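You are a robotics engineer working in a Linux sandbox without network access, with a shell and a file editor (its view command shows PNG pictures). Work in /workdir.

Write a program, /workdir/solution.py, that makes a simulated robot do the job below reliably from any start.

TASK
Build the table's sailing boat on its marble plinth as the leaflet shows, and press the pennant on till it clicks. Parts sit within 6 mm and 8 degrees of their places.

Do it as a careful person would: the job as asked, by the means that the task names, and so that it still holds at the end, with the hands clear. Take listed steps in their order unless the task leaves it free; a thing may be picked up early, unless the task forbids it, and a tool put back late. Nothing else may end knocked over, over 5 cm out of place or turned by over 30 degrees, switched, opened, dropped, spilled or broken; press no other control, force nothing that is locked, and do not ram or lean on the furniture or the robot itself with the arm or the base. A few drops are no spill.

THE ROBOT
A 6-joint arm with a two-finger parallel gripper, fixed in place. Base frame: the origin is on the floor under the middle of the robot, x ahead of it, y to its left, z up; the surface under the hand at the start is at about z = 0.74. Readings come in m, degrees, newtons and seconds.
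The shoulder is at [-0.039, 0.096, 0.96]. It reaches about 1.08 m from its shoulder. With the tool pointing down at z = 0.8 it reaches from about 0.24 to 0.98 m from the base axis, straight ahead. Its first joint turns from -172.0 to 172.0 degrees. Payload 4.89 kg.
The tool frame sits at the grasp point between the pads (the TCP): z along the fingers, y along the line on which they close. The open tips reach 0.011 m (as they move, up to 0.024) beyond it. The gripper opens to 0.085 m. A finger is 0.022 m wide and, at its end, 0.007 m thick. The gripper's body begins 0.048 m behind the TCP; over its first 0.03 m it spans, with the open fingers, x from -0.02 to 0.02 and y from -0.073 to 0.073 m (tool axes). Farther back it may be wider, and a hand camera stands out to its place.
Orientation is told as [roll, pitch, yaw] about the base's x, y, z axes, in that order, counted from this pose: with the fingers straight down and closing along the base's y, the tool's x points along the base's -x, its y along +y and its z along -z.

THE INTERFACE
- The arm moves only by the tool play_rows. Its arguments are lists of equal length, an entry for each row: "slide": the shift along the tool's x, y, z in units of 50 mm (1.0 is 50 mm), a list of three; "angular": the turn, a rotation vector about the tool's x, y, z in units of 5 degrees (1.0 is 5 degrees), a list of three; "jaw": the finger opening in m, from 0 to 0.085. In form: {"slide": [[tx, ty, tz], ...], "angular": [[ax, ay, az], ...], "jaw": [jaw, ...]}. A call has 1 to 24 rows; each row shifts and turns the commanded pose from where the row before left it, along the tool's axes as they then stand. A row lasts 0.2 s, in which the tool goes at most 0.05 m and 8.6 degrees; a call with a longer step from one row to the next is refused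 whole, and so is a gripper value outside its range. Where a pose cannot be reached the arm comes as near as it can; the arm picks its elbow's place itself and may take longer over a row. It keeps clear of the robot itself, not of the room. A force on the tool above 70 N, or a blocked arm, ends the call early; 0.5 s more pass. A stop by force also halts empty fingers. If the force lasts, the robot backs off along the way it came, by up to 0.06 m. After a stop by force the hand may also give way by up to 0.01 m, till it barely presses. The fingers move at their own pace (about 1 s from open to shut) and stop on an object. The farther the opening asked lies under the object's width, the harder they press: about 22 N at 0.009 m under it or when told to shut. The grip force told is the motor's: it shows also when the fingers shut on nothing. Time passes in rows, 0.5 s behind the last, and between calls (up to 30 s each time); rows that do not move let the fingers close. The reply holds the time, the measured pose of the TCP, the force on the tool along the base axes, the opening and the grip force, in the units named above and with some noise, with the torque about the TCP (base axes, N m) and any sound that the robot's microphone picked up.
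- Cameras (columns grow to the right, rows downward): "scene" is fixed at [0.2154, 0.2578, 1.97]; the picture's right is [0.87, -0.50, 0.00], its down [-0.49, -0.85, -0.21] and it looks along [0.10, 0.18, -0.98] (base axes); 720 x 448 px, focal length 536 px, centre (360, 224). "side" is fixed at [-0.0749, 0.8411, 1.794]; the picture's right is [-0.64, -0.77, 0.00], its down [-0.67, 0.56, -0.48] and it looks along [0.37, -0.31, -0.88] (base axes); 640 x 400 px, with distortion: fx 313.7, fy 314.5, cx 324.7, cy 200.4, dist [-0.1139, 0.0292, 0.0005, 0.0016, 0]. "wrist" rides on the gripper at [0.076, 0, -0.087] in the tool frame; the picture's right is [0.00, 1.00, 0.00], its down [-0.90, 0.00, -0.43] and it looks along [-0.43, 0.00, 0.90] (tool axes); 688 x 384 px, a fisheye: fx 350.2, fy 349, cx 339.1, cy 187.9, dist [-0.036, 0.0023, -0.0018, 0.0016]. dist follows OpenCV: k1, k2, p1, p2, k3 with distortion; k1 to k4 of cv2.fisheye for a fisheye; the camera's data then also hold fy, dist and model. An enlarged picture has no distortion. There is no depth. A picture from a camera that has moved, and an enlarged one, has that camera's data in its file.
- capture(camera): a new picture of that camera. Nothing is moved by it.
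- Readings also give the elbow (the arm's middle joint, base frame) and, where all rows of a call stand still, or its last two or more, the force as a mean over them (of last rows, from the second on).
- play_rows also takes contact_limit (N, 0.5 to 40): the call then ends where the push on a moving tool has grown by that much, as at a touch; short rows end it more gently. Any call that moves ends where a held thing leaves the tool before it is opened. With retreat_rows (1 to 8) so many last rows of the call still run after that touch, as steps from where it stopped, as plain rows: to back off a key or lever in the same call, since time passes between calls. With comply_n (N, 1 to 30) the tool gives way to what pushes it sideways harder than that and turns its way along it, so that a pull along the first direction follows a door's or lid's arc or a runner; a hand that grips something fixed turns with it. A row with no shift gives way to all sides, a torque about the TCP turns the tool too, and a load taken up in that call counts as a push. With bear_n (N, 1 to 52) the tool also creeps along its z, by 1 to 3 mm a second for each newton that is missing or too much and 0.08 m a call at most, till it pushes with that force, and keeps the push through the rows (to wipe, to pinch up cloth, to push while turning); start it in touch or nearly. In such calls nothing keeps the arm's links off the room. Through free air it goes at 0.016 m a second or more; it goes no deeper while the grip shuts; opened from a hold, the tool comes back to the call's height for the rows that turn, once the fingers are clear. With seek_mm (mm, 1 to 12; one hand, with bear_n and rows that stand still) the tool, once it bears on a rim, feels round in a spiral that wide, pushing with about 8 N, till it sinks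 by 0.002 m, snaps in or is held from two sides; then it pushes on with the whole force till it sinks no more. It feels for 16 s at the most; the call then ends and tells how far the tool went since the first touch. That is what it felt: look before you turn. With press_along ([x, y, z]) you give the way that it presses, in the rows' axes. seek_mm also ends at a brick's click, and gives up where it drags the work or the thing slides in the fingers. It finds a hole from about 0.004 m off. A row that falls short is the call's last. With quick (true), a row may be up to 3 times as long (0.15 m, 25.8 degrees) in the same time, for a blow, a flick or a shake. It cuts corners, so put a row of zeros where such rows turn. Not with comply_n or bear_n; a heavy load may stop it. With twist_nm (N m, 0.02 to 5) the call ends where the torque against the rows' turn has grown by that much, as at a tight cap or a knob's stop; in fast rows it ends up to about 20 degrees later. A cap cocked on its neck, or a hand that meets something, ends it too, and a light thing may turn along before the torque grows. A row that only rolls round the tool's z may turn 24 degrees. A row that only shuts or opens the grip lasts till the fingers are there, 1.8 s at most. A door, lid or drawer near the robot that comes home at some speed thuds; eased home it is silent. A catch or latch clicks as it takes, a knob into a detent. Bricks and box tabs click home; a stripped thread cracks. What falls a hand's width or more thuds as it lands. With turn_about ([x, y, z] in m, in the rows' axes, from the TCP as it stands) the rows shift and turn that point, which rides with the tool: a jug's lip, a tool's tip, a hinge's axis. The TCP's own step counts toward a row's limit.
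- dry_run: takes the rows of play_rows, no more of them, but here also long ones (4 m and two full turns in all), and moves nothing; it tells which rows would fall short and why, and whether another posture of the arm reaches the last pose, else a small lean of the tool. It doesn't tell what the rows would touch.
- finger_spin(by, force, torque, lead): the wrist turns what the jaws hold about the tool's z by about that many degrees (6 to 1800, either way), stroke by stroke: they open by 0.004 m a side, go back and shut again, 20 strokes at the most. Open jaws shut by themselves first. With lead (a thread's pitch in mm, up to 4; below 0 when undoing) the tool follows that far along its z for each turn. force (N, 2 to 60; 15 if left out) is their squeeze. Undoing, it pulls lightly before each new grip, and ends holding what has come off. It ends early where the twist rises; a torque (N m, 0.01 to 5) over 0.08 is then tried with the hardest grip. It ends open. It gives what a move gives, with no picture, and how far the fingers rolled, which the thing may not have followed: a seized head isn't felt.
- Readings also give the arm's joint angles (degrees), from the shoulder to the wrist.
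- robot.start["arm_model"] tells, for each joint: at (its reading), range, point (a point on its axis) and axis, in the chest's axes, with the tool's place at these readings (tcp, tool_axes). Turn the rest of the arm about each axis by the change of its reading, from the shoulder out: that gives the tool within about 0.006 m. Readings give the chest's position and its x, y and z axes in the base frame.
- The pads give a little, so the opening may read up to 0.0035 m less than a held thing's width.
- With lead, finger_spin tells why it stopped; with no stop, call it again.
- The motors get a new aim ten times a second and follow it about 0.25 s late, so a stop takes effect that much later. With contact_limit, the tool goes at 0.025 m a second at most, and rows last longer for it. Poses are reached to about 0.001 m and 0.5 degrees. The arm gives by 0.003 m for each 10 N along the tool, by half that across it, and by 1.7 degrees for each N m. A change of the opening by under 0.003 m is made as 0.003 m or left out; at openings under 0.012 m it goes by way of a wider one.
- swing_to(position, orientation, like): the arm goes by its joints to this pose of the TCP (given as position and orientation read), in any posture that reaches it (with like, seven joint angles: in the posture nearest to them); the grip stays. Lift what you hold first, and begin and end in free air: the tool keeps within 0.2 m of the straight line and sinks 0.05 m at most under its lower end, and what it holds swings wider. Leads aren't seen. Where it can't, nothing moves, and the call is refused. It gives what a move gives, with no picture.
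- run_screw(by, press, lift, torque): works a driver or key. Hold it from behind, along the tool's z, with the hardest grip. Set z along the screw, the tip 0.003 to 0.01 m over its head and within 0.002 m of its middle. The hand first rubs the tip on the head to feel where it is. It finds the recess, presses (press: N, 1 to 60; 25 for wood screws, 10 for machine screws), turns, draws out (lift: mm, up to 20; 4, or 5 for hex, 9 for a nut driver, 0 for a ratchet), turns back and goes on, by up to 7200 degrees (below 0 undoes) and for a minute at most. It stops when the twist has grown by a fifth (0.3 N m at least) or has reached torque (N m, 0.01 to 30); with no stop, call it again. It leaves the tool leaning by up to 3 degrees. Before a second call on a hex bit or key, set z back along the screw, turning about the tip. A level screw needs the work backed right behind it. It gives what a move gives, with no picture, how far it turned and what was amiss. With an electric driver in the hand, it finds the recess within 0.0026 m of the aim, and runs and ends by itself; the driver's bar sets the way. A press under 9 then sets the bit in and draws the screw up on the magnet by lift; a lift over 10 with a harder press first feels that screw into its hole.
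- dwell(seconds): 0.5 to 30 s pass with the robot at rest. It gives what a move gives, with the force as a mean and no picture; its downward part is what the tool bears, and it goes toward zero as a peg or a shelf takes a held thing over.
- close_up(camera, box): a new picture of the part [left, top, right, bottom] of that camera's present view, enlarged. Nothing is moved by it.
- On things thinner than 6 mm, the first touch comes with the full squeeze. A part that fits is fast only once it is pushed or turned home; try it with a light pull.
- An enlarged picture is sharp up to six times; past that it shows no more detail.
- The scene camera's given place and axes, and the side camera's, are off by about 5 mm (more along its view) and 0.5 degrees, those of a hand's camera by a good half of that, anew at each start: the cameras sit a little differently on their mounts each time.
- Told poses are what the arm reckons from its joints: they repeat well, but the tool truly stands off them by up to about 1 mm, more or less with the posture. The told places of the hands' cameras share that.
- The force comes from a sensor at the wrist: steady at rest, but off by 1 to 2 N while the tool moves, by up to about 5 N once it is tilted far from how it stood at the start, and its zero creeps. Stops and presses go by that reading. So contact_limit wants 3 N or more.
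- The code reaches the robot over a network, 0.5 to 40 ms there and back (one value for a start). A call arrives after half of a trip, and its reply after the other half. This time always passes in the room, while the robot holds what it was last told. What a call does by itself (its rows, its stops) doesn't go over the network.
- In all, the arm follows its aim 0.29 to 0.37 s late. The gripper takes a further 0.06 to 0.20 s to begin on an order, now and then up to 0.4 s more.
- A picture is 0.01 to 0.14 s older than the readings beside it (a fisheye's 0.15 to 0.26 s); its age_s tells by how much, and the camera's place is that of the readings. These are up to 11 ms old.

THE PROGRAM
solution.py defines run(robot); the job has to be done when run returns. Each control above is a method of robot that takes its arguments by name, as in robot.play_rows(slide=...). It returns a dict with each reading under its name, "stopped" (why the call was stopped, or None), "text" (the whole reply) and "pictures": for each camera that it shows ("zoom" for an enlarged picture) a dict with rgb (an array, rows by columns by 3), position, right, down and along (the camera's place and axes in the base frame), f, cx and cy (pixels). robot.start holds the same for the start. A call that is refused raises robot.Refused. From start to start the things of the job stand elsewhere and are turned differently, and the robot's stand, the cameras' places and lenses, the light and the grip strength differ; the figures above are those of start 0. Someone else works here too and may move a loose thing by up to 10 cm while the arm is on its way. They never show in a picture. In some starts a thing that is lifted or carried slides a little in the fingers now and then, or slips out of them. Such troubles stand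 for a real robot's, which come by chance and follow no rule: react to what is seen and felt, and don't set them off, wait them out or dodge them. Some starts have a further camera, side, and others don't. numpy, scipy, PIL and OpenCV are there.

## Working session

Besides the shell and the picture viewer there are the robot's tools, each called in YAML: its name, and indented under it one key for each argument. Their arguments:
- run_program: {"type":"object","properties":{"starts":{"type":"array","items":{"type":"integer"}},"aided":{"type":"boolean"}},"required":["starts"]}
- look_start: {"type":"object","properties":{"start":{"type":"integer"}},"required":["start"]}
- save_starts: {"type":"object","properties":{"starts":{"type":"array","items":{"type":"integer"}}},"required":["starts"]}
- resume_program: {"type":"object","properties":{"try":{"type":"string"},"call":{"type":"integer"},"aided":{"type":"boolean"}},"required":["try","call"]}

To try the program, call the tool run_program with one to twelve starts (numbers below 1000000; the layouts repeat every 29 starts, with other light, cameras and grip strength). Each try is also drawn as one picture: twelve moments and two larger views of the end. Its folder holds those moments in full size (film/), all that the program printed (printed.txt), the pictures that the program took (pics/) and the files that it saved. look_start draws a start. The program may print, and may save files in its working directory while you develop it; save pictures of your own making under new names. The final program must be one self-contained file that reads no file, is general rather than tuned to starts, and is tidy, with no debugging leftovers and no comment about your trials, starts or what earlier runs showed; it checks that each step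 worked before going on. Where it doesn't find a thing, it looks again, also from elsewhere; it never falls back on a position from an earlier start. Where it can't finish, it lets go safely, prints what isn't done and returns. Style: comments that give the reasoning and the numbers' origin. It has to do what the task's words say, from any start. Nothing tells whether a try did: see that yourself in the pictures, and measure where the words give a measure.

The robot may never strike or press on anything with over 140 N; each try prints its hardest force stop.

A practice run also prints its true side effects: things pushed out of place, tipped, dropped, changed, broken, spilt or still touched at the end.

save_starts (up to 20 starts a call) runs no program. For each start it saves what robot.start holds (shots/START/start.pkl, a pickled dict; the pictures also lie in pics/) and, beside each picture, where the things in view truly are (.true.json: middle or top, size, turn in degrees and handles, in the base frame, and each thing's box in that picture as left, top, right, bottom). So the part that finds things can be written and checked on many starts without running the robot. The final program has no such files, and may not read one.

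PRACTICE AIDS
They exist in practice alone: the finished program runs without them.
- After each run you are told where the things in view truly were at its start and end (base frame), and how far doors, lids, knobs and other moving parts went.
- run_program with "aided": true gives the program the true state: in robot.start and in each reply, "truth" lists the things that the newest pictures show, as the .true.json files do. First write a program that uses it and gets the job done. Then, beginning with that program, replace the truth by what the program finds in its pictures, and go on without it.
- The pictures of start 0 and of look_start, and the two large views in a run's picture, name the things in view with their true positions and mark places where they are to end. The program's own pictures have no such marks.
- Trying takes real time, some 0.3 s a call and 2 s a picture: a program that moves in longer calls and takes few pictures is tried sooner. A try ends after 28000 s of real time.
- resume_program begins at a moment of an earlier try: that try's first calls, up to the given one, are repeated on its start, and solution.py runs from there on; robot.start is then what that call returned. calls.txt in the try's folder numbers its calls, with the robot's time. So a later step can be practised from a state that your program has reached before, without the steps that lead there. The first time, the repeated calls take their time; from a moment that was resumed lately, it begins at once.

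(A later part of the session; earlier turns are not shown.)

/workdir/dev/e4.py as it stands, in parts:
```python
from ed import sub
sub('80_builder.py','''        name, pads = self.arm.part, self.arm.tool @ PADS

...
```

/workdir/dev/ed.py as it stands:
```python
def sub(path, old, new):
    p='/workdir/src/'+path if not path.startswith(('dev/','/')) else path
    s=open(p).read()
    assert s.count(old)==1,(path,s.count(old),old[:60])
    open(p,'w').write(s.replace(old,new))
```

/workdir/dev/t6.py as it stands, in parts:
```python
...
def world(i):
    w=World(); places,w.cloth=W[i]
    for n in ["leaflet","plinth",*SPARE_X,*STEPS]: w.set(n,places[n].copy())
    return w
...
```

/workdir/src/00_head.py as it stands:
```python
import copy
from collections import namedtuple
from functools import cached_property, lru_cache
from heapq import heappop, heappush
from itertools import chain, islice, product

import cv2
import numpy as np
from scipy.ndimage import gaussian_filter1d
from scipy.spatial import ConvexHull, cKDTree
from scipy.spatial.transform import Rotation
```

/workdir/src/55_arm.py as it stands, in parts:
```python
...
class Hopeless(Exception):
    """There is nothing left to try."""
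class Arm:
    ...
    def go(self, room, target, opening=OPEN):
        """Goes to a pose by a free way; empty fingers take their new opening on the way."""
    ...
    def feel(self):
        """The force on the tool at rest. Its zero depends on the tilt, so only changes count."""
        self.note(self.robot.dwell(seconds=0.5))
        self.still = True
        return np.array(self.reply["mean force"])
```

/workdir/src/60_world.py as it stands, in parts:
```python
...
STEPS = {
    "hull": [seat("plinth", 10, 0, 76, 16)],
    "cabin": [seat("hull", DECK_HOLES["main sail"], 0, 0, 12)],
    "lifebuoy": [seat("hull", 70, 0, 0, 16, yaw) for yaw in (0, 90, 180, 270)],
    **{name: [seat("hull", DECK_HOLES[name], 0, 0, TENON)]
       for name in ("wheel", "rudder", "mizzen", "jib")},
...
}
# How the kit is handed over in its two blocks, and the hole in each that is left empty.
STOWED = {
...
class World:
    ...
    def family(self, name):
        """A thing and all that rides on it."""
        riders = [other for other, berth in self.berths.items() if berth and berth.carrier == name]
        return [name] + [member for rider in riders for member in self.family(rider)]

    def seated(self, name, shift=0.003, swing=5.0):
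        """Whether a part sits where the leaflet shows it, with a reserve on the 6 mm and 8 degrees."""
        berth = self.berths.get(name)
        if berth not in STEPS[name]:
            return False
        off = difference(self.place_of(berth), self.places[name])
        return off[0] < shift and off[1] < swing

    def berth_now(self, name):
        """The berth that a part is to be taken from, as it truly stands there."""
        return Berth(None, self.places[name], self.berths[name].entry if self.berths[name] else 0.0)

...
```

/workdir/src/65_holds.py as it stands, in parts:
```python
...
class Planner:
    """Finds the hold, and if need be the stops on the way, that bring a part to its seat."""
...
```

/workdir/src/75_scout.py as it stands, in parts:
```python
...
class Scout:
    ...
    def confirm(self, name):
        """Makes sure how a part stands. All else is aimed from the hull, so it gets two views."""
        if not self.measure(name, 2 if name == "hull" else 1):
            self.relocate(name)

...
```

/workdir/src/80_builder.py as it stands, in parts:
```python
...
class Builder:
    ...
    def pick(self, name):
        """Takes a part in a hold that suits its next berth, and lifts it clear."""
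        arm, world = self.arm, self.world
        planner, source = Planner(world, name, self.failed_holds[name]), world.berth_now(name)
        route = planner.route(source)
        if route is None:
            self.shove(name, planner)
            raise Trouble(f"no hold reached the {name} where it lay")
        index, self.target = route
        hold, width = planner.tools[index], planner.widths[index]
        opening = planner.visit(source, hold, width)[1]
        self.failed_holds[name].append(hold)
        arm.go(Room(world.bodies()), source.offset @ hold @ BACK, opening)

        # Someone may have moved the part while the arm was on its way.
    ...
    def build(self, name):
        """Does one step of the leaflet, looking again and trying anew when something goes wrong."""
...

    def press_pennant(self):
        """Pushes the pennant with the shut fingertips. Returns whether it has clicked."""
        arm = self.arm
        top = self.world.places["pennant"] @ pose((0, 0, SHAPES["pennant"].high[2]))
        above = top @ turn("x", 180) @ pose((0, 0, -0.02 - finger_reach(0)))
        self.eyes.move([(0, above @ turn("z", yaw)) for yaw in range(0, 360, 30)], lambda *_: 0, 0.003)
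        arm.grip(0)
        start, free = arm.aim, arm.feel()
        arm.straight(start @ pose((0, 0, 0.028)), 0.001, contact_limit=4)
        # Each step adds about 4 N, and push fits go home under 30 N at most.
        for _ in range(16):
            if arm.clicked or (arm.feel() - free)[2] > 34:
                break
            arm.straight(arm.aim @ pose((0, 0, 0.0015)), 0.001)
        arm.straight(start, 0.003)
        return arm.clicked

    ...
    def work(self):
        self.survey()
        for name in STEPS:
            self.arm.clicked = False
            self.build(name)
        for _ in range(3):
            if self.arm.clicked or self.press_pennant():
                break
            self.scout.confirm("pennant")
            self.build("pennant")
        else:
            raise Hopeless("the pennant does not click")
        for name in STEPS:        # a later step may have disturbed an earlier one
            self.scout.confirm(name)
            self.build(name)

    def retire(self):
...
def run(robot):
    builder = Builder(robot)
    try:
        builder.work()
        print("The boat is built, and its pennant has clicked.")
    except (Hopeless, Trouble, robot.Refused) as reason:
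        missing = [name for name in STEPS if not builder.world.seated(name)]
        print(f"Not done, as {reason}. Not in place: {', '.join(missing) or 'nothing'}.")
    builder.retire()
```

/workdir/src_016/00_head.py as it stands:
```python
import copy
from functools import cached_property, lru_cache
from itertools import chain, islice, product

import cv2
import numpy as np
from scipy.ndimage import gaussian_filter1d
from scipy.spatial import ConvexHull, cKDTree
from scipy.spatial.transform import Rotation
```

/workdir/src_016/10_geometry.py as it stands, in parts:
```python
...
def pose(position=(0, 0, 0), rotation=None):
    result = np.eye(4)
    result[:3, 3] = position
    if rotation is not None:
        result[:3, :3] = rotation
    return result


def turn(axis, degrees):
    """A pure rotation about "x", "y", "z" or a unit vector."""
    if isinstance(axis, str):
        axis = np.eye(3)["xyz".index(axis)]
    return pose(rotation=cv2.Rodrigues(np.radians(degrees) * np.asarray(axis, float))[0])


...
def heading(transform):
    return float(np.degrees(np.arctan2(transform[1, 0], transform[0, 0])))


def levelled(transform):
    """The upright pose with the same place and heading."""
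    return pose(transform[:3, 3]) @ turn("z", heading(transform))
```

View /workdir/runs/027_start43/film.png

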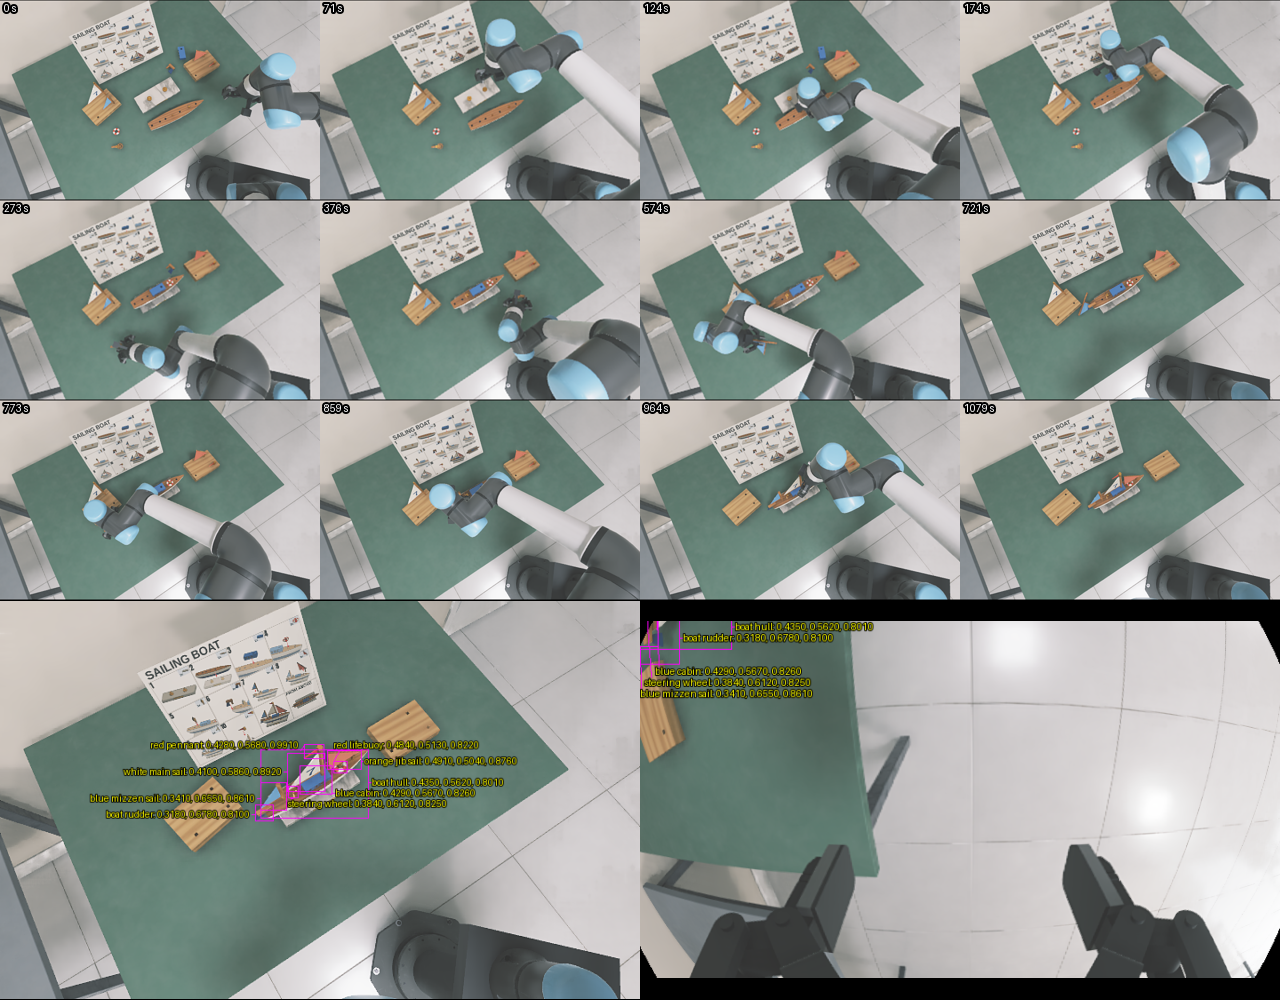

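```bash
cd /workdir; ls runs/027_start43 | grep -v '^f[0-9]' ; ls runs/027_start43/film; grep -a "DONE" runs/027_start43/log.txt; ls shots/0 shots/0/pics; cat shots/0/pics/000_scene.true.json | head -80
```

```text
calls.txt
film
film.png
log.txt
pics
printed.txt
solution.py
state_cabin.pkl
state_cabin_2.pkl
state_hull.pkl
state_hull_2.pkl
state_jib.pkl
state_jib_2.pkl
state_lifebuoy.pkl
state_lifebuoy_2.pkl
state_mainsail.pkl
state_mainsail_2.pkl
state_mizzen.pkl
state_mizzen_2.pkl
state_pennant.pkl
state_pennant_2.pkl
state_rudder.pkl
state_rudder_2.pkl
state_wheel.pkl
state_wheel_2.pkl
00_0s.png
01_71s.png
02_124s.png
03_174s.png
04_273s.png
05_376s.png
06_574s.png
07_721s.png
08_773s.png
09_859s.png
10_964s.png
11_1079s.png
[276     0] DONE hull [-0.21 -1.07  0.49] [-0.05 -0.06  0.06] cpu 1 pics 0
[276     0] DONE cabin [0.38 0.49 0.56] [-0.02 -0.13  0.2 ] cpu 1 pics 0
[276     0] DONE lifebuoy [ 0.67 -0.66  0.89] [0.2  0.19 0.37] cpu 1 pics 0
[276     0] DONE wheel [-0.38 -0.7   1.26] [ 0.03 -2.21 -0.31] cpu 1 pics 0
[276     0] DONE rudder [-1.39  0.41  1.02] [-0.06 -2.04 -0.02] cpu 1 pics 0
[394   859] DONE mizzen [-0.17 -0.98  0.89] [ 0.49 -2.45  0.24] cpu 26 pics 22
[435   914] DONE jib [-0.73 -0.42  0.08] [ 1.4  -2.29 -0.07] cpu 29 pics 28
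[468   964] DONE main sail [ 0.65 -0.04  0.13] [-0.08 -2.15 -0.11] cpu 32 pics 32
[500  1006] DONE pennant [-0.59  0.48  0.58] [ 0.13 -0.37  0.2 ] cpu 33 pics 36
[524  1041] DONE hull [-1.39 -0.26  0.64] [-0.08 -0.03  0.07] cpu 35 pics 38
[527  1044] DONE cabin [-0.32 -0.07 -0.02] [0.3  0.05 0.16] cpu 35 pics 39
[531  1053] DONE lifebuoy [ 1.25 -1.06  1.1 ] [ 0.33 -0.03  0.45] cpu 36 pics 40
[535  1062] DONE wheel [-0.35 -0.8   0.61] [ 0.44 -2.21  0.  ] cpu 37 pics 41
[538  1064] DONE rudder [-0.69 -0.56  0.63] [-0.08 -2.07  0.18] cpu 37 pics 42
[541  1067] DONE mizzen [-0.55 -1.18  0.73] [ 0.78 -2.73 -0.04] cpu 37 pics 43
[544  1071] DONE jib [-0.06  0.01  0.11] [ 1.49 -2.02  0.05] cpu 37 pics 44
[547  1073] DONE main sail [ 0.05 -0.74 -0.19] [-0.03 -2.19 -0.  ] cpu 37 pics 45
[550  1076] DONE pennant [-0.45  0.08  0.28] [-0.03 -0.24 -0.45] cpu 38 pics 46
shots/0:
pics
start.pkl

shots/0/pics:
000_scene.json
000_scene.png
000_scene.true.json
000_side.json
000_side.png
000_side.true.json
000_wrist.json
000_wrist.png
000_wrist.true.json
{"time_s": 0.0, "things": [{"name": "boat hull", "centre": [0.327, 0.724, 0.771], "size": [0.32, 0.058, 0.062], "yaw": 126.0, "tilt": 0, "foot_top_z": [0.74, 0.802], "box": [238, 112, 365, 174]}, {"name": "blue cabin", "centre": [0.787, 0.045, 0.75], "size": [0.078, 0.036, 0.02], "yaw": -19.0, "tilt": 0, "foot_top_z": [0.74, 0.76], "box": [603, 283, 645, 306]}, {"name": "red lifebuoy", "centre": [0.023, 0.821, 0.745], "size": [0.036, 0.036, 0.011], "yaw": -62.0, "tilt": 0, "foot_top_z": [0.74, 0.751], "box": [162, 165, 177, 179]}, {"name": "steering wheel", "centre": [0.055, 0.67, 0.748], "size": [0.016, 0.032, 0.062], "yaw": 14.0, "tilt": 90, "foot_top_z": [0.74, 0.756], "box": [198, 207, 221, 229]}, {"name": "boat rudder", "centre": [0.67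, 0.378, 0.746], "size": [0.054, 0.012, 0.043], "yaw": -53.0, "tilt": 90, "foot_top_z": [0.74, 0.752], "box": [490, 184, 511, 209]}, {"name": "blue mizzen sail", "centre": [0.242, 0.52, 0.816], "size": [0.07, 0.011, 0.137], "yaw": -34.0, "tilt": 1, "foot_top_z": [0.747, 0.885], "box": [293, 225, 305, 231]}, {"name": "orange jib sail", "centre": [0.656, 0.205, 0.83], "size": [0.102, 0.008, 0.165], "yaw": -33.0, "tilt": 2, "foot_top_z": [0.745, 0.914], "box": [523, 249, 567, 264]}, {"name": "white main sail", "centre": [0.265, 0.589, 0.846], "size": [0.106, 0.011, 0.2], "yaw": -34.0, "tilt": 2, "foot_top_z": [0.744, 0.948], "box": [279, 180, 324, 199]}, {"name": "red pennant", "centre": [0.647, 0.128, 0.781], "size": [0.05, 0.015, 0.022], "yaw": -33.0, "tilt": 0, "foot_top_z": [0.77, 0.792], "box": [546, 290, 570, 297]}, {"name": "sail block", "centre": [0.238, 0.565, 0.755], "size": [0.17, 0.12, 0.03], "yaw": -34.0, "tilt": 0, "foot_top_z": [0.74, 0.77], "box": [259, 189, 311, 245]}, {"name": "marble plinth", "centre": [0.428, 0.428, 0.763], "size": [0.24, 0.1, 0.046], "yaw": -45.0, "tilt": 0, "foot_top_z": [0.74, 0.786], "box": [355, 195, 456, 263]}]}
```

```bash
cd /workdir/dev; cat > /tmp/e.py <<'EOF'
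from ed import sub
sub('10_geometry.py','''def levelled(transform):
    """The upright pose with the same place and heading."""
    return pose(transform[:3, 3]) @ turn("z", heading(transform))


''','')
sub('00_head.py','import copy\n','''"""Builds the sailing boat on its plinth in the leaflet's order, and presses the pennant home.

Each thing on the table has a small painted model. The scene camera tells roughly where the things
lie. The hand's camera, calibrated on the plinth, then fits the models' outlines to about half a
millimetre, which the tenons need: they have 0.3 mm of play on each side and a 0.9 mm chamfer.

Every step of the leaflet goes the same way:
  1. Choose a hold that has room both where the part lies and where it has to go. If there is
     none, the part is set down on the way and taken anew, or first pushed out of its corner.
  2. Look at the part once more, grip it and weigh it.
  3. Look at the held part and its hole or peg in one picture, and lower it by feel.
  4. Let go, and measure how it sits. A part that has slipped or been moved is looked for again.
"""

import copy
''')
sub('60_world.py','''# How the kit is handed over''','''# A part cannot be lifted off any more once this sail stands over it.
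SHUT_IN_BY = {"jib": "lifebuoy", "main sail": "cabin"}
# How the kit is handed over''')
sub('80_builder.py','''        arm, world = self.arm, self.world
        planner, source = Planner(world, name, self.failed_holds[name]), world.berth_now(name)
''','''        arm, world = self.arm, self.world
        if world.family(name) != [name]:
            raise Hopeless(f"the {name} is out of place, with other parts on it")
        planner, source = Planner(world, name, self.failed_holds[name]), world.berth_now(name)
''')
sub('80_builder.py','''    def press_pennant(self):''','''    def check(self, name, *tolerances):
        """Looks at an earlier step's part again, and puts it right if it has been disturbed."""
        self.scout.confirm(name)
        if not self.world.seated(name, *tolerances):
            self.build(name)

    def press_pennant(self):''')
sub('80_builder.py','''        for name in STEPS:
            self.arm.clicked = False
''','''        for name in STEPS:
            if name in SHUT_IN_BY:
                self.check(SHUT_IN_BY[name])
            self.arm.clicked = False
''')
sub('80_builder.py','''            self.scout.confirm("pennant")
            self.build("pennant")
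''','''            self.check("pennant")
''')
sub('80_builder.py','''        for name in STEPS:        # a later step may have disturbed an earlier one
            self.scout.confirm(name)
            self.build(name)
''','''        for name in STEPS:        # the finished boat is only touched if a part is near the limits
            self.check(name, 0.005, 7)
''')
sub('80_builder.py','''    except (Hopeless, Trouble, robot.Refused) as reason:
''','''    except Exception as reason:       # whatever has gone wrong, the hand has to let go safely
''')
EOF
PYTHONPATH=.:$PYTHONPATH python /tmp/e.py; cd ..; grep -rn levelled dev/*.py | head -3; awk 'length>100{print FILENAME":"FNR": "$0}' src/*.py
```

```text
dev/exp1.py:173:def levelled(transform):
src/25_parts.py:34:     solids = [(np.vstack(lines[k:k + 2]), paint) for k, paint in enumerate(("wood", "white", "navy"))]
src/25_parts.py:59:     return [(box((-85, 85), (-60, 60), (0, 30)), "pine"), (square_hole(spare_x, -35, 30, HOLE), "hole")]
src/30_hand.py:17:                                  box((-16, 16), (half - 2, half + 32), (tip - 58, tip - 40))]) * flip)
src/32_arm_model.py:33:     lift = np.arctan2(reach, rise) - np.arctan2(FOREARM * np.sin(elbow), UPPER_ARM + FOREARM * cosine)
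src/32_arm_model.py:59:                       (knee, cuff), (cuff - CAP * left, cuff + out), (cuff + out - CAP * onward, wrist),
src/40_fit.py:82:         return np.any(self.at_height(pixels, TABLE)[:, :2] @ sides[:, :2].T + sides[:, 2] > 0, axis=1)
src/40_fit.py:288:             max((1 - found) @ clear / (clear.sum() + 10), (1 - found) @ across / (across.sum() + 5)))
src/45_search.py:34:         expected = np.max([match[k] * grown(paint == k, 2 if k else 0) for k in np.unique(paint)], 0)
src/45_search.py:49:             cv2.fillConvexPoly(canvas, cv2.convexHull(corners[k]), int(shape.paints[k]) + 1, shift=3)
src/45_search.py:111:     for rotation in Rotation.random(1500, 0).as_matrix():       # one lies within 20 degrees of any turn
src/45_search.py:179:     large = 1 + np.flatnonzero(sizes[1:, cv2.CC_STAT_AREA] > 0.15 * sizes[1:, cv2.CC_STAT_AREA].max())
src/50_room.py:61:         """Tool poses, a row apart, that lead from one posture to another; None if there is no way."""
src/50_room.py:65:             middle = out and back and self.plain_path(joints_for(out[-1]), joints_for(back[-1]), jaw, load)
src/50_room.py:72:         The search spreads in steps of 4 mm, too short to jump over anything, where there is most room.
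src/50_room.py:87:                         heappush(queue, (-gap - 0.0001 * (np.linalg.norm(near) + near[2]), gap, near))
src/50_room.py:115:                 if gap < min(margin, *[own - 0.001 + widening * apart(tool, end) for end, own in ends]):
src/50_room.py:117:                 # Rows are shorter where it is tight, and within the limits of 0.05 m and 8.6 degrees.
src/50_room.py:120:                 pace = max(shift / 0.043, swing / 7.5, apart(tool, probe) / (2.2 * max(gap, 0.002) ** 1.15))
src/50_room.py:123:                 joints = joints_for(tool) if straight else first + np.subtract(second, first) * share
src/50_room.py:141:     return float(np.linalg.norm(np.radians(np.subtract(second, first)) * (0.6, 0.6, 0.45, 0.25, 0.25, 0.12)))
src/55_arm.py:78:             stopped = self.reply["stopped"] or ("out of reach" in self.reply["text"] and "fell short")
src/55_arm.py:80:                 # A touch leaves the commanded turn as it was; other stops take over the measured one.
src/55_arm.py:90:         return self.play([between(self.aim, target, (k + 1) / count) for k in range(count)], **options)
src/55_arm.py:112:         rows = goal is not None and room.path(self.joints, goal, max(self.jaw, self.width), self.load)
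src/60_world.py:31:     "mizzen": seat("sail block", 60, -35, 30, TENON), "main sail": seat("sail block", 60, 35, 30, TENON),
src/60_world.py:32:     "jib": seat("fittings block", 40, 35, 30, TENON), "pennant": seat("fittings block", 60, -35, 30, 10),
src/60_world.py:66:                 if np.hypot(x, y) < 0.006 and -0.004 < z < berth.entry and offset[2, 2] > 0.96 and swing < least:
src/60_world.py:78:         """Whether a part sits where the leaflet shows it, with a reserve on the 6 mm and 8 degrees."""
src/65_holds.py:61:                 tools.append(frame @ pose((aside / 1000, 0, depth / 1000 - finger_reach(width / 1000))))
src/65_holds.py:63:                 costs.append(cost + 1.5 / depth + 1.5 / (11 - abs(aside)))      # far from the pad's edges
src/65_holds.py:155:             self.rough_costs[berth, drop] = np.where((lean < 82) & (height > 0.0014 - drop), cost, np.inf)
src/65_holds.py:159:         """The least gap as the hand comes to a berth and leaves it, and the opening to use there."""
src/65_holds.py:162:         raised = [joints_for(shifted(tool, share * (berth.entry + 0.02) * UP)) for share in (0.5, 1)]
src/65_holds.py:163:         if any(joints is None for joints in backed + raised) or np.ptp([j[5] for j in backed + raised]) > 90:
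src/65_holds.py:199:                 cost += 3 * max(0, 0.5 - tenon_in_sight(self.name, self.tools[index], self.widths[index]))
src/65_holds.py:225:         gaps = self.room.tree.query(apply(self.world.place_of(berth), cloud[cloud[:, 2] > 0.006]))[0]
src/65_holds.py:240:         """The first leg of the best way from a berth to the seat: (hold's index, berth), or None."""
src/65_holds.py:254:                 extra = EXTRA_LEG + (0 if stop.carrier else 1)      # a hole holds a part more surely
src/65_holds.py:276:                 gaps = [self.room.tree.query(stage, distance_upper_bound=0.08)[0] for stage in stages]
src/65_holds.py:285:             for roll, lean, spin in product((0, -30, 30, -55, 55), (0, -25, 25, -50), range(0, 360, 90)):
src/70_eyes.py:71:         bases = np.clip(np.degrees(np.arctan2(y, x)) + (-80, 45), JOINT_LOW[0] + 1, JOINT_HIGH[0] - 1)
src/70_eyes.py:133:             eye, screens = apply(tool, CAMERA[:3, 3]), [*others, (hand, tool), *self.arm.carried(tool)]
src/75_scout.py:5: ASLANT = (55, 125, 235, 305)      # headings, from the bow, that show all of a part's lean and height
src/75_scout.py:49:             x, y, _ = evidence.picture.at_height([pixel], flat + apply(RESTS[name][0], shape.middle)[2])[0]
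src/75_scout.py:104:             yield self.eyes.view(apply(self.world.places["plinth"], patch), self.world.bodies(), 0.04)
src/75_scout.py:126:         best = best_of((fit(pictures, shape, shifted(place, rise * UP), spread, others, width, frame)
src/75_scout.py:170:         loose = [name for name, berth in self.world.berths.items() if not berth and name != "leaflet"]
src/75_scout.py:182:         evidence = Evidence(picture, others, shape.radius, np.linalg.norm(guess[:3, 3] - picture.eye))
src/75_scout.py:184:         return fit([picture], shape, leading(found, shape, 1)[0], lying(name, 8, 5), others, 0.012).place
src/75_scout.py:222:         either = [fit(pictures, shape, plinth.place @ turn("z", yaw), spreads(0.2, 0.05), others, 0.001)
src/80_builder.py:119:             pinch = turn("z", heading(hold @ turn("z", 90)) - heading(pinch @ turn("z", 90))) @ pinch
src/80_builder.py:136:         rolled = [best.place @ turn("z", side * roll) for roll in (3, 7, 13, 22, 35) for side in (-1, 1)]
src/80_builder.py:168:                    [*world.bodies([carrier]), *arm.carried(arm.tool)], 0.005, place if rocks else None)
src/80_builder.py:179:         slides = [pose((x, 0, z)) @ turn("y", swing) for swing in (0, -8, 8, -18, 18, -32, 32, -55, 55)
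src/80_builder.py:203:             arm.reach(shifted(seated, place[:3, :3] @ aside / 1000 + (berth.entry + 0.003) * axis), 0.004)
src/80_builder.py:221:         """Brings the held part to its berth, or to another if it has slid too far in the fingers."""
src/80_builder.py:228:             if self.take_aim(0.5 + 0.1 * attempt if attempt else 0.35) and self.lower(patterns.pop(0)):
src/80_builder.py:254:         arm.slide((TABLE + 0.002 - box_heights(arm.aim, arm.width).min()) * UP, 0.002, contact_limit=3.5)
src/80_builder.py:291:         self.eyes.move([(0, above @ turn("z", yaw)) for yaw in range(0, 360, 30)], lambda *_: 0, 0.003)
```

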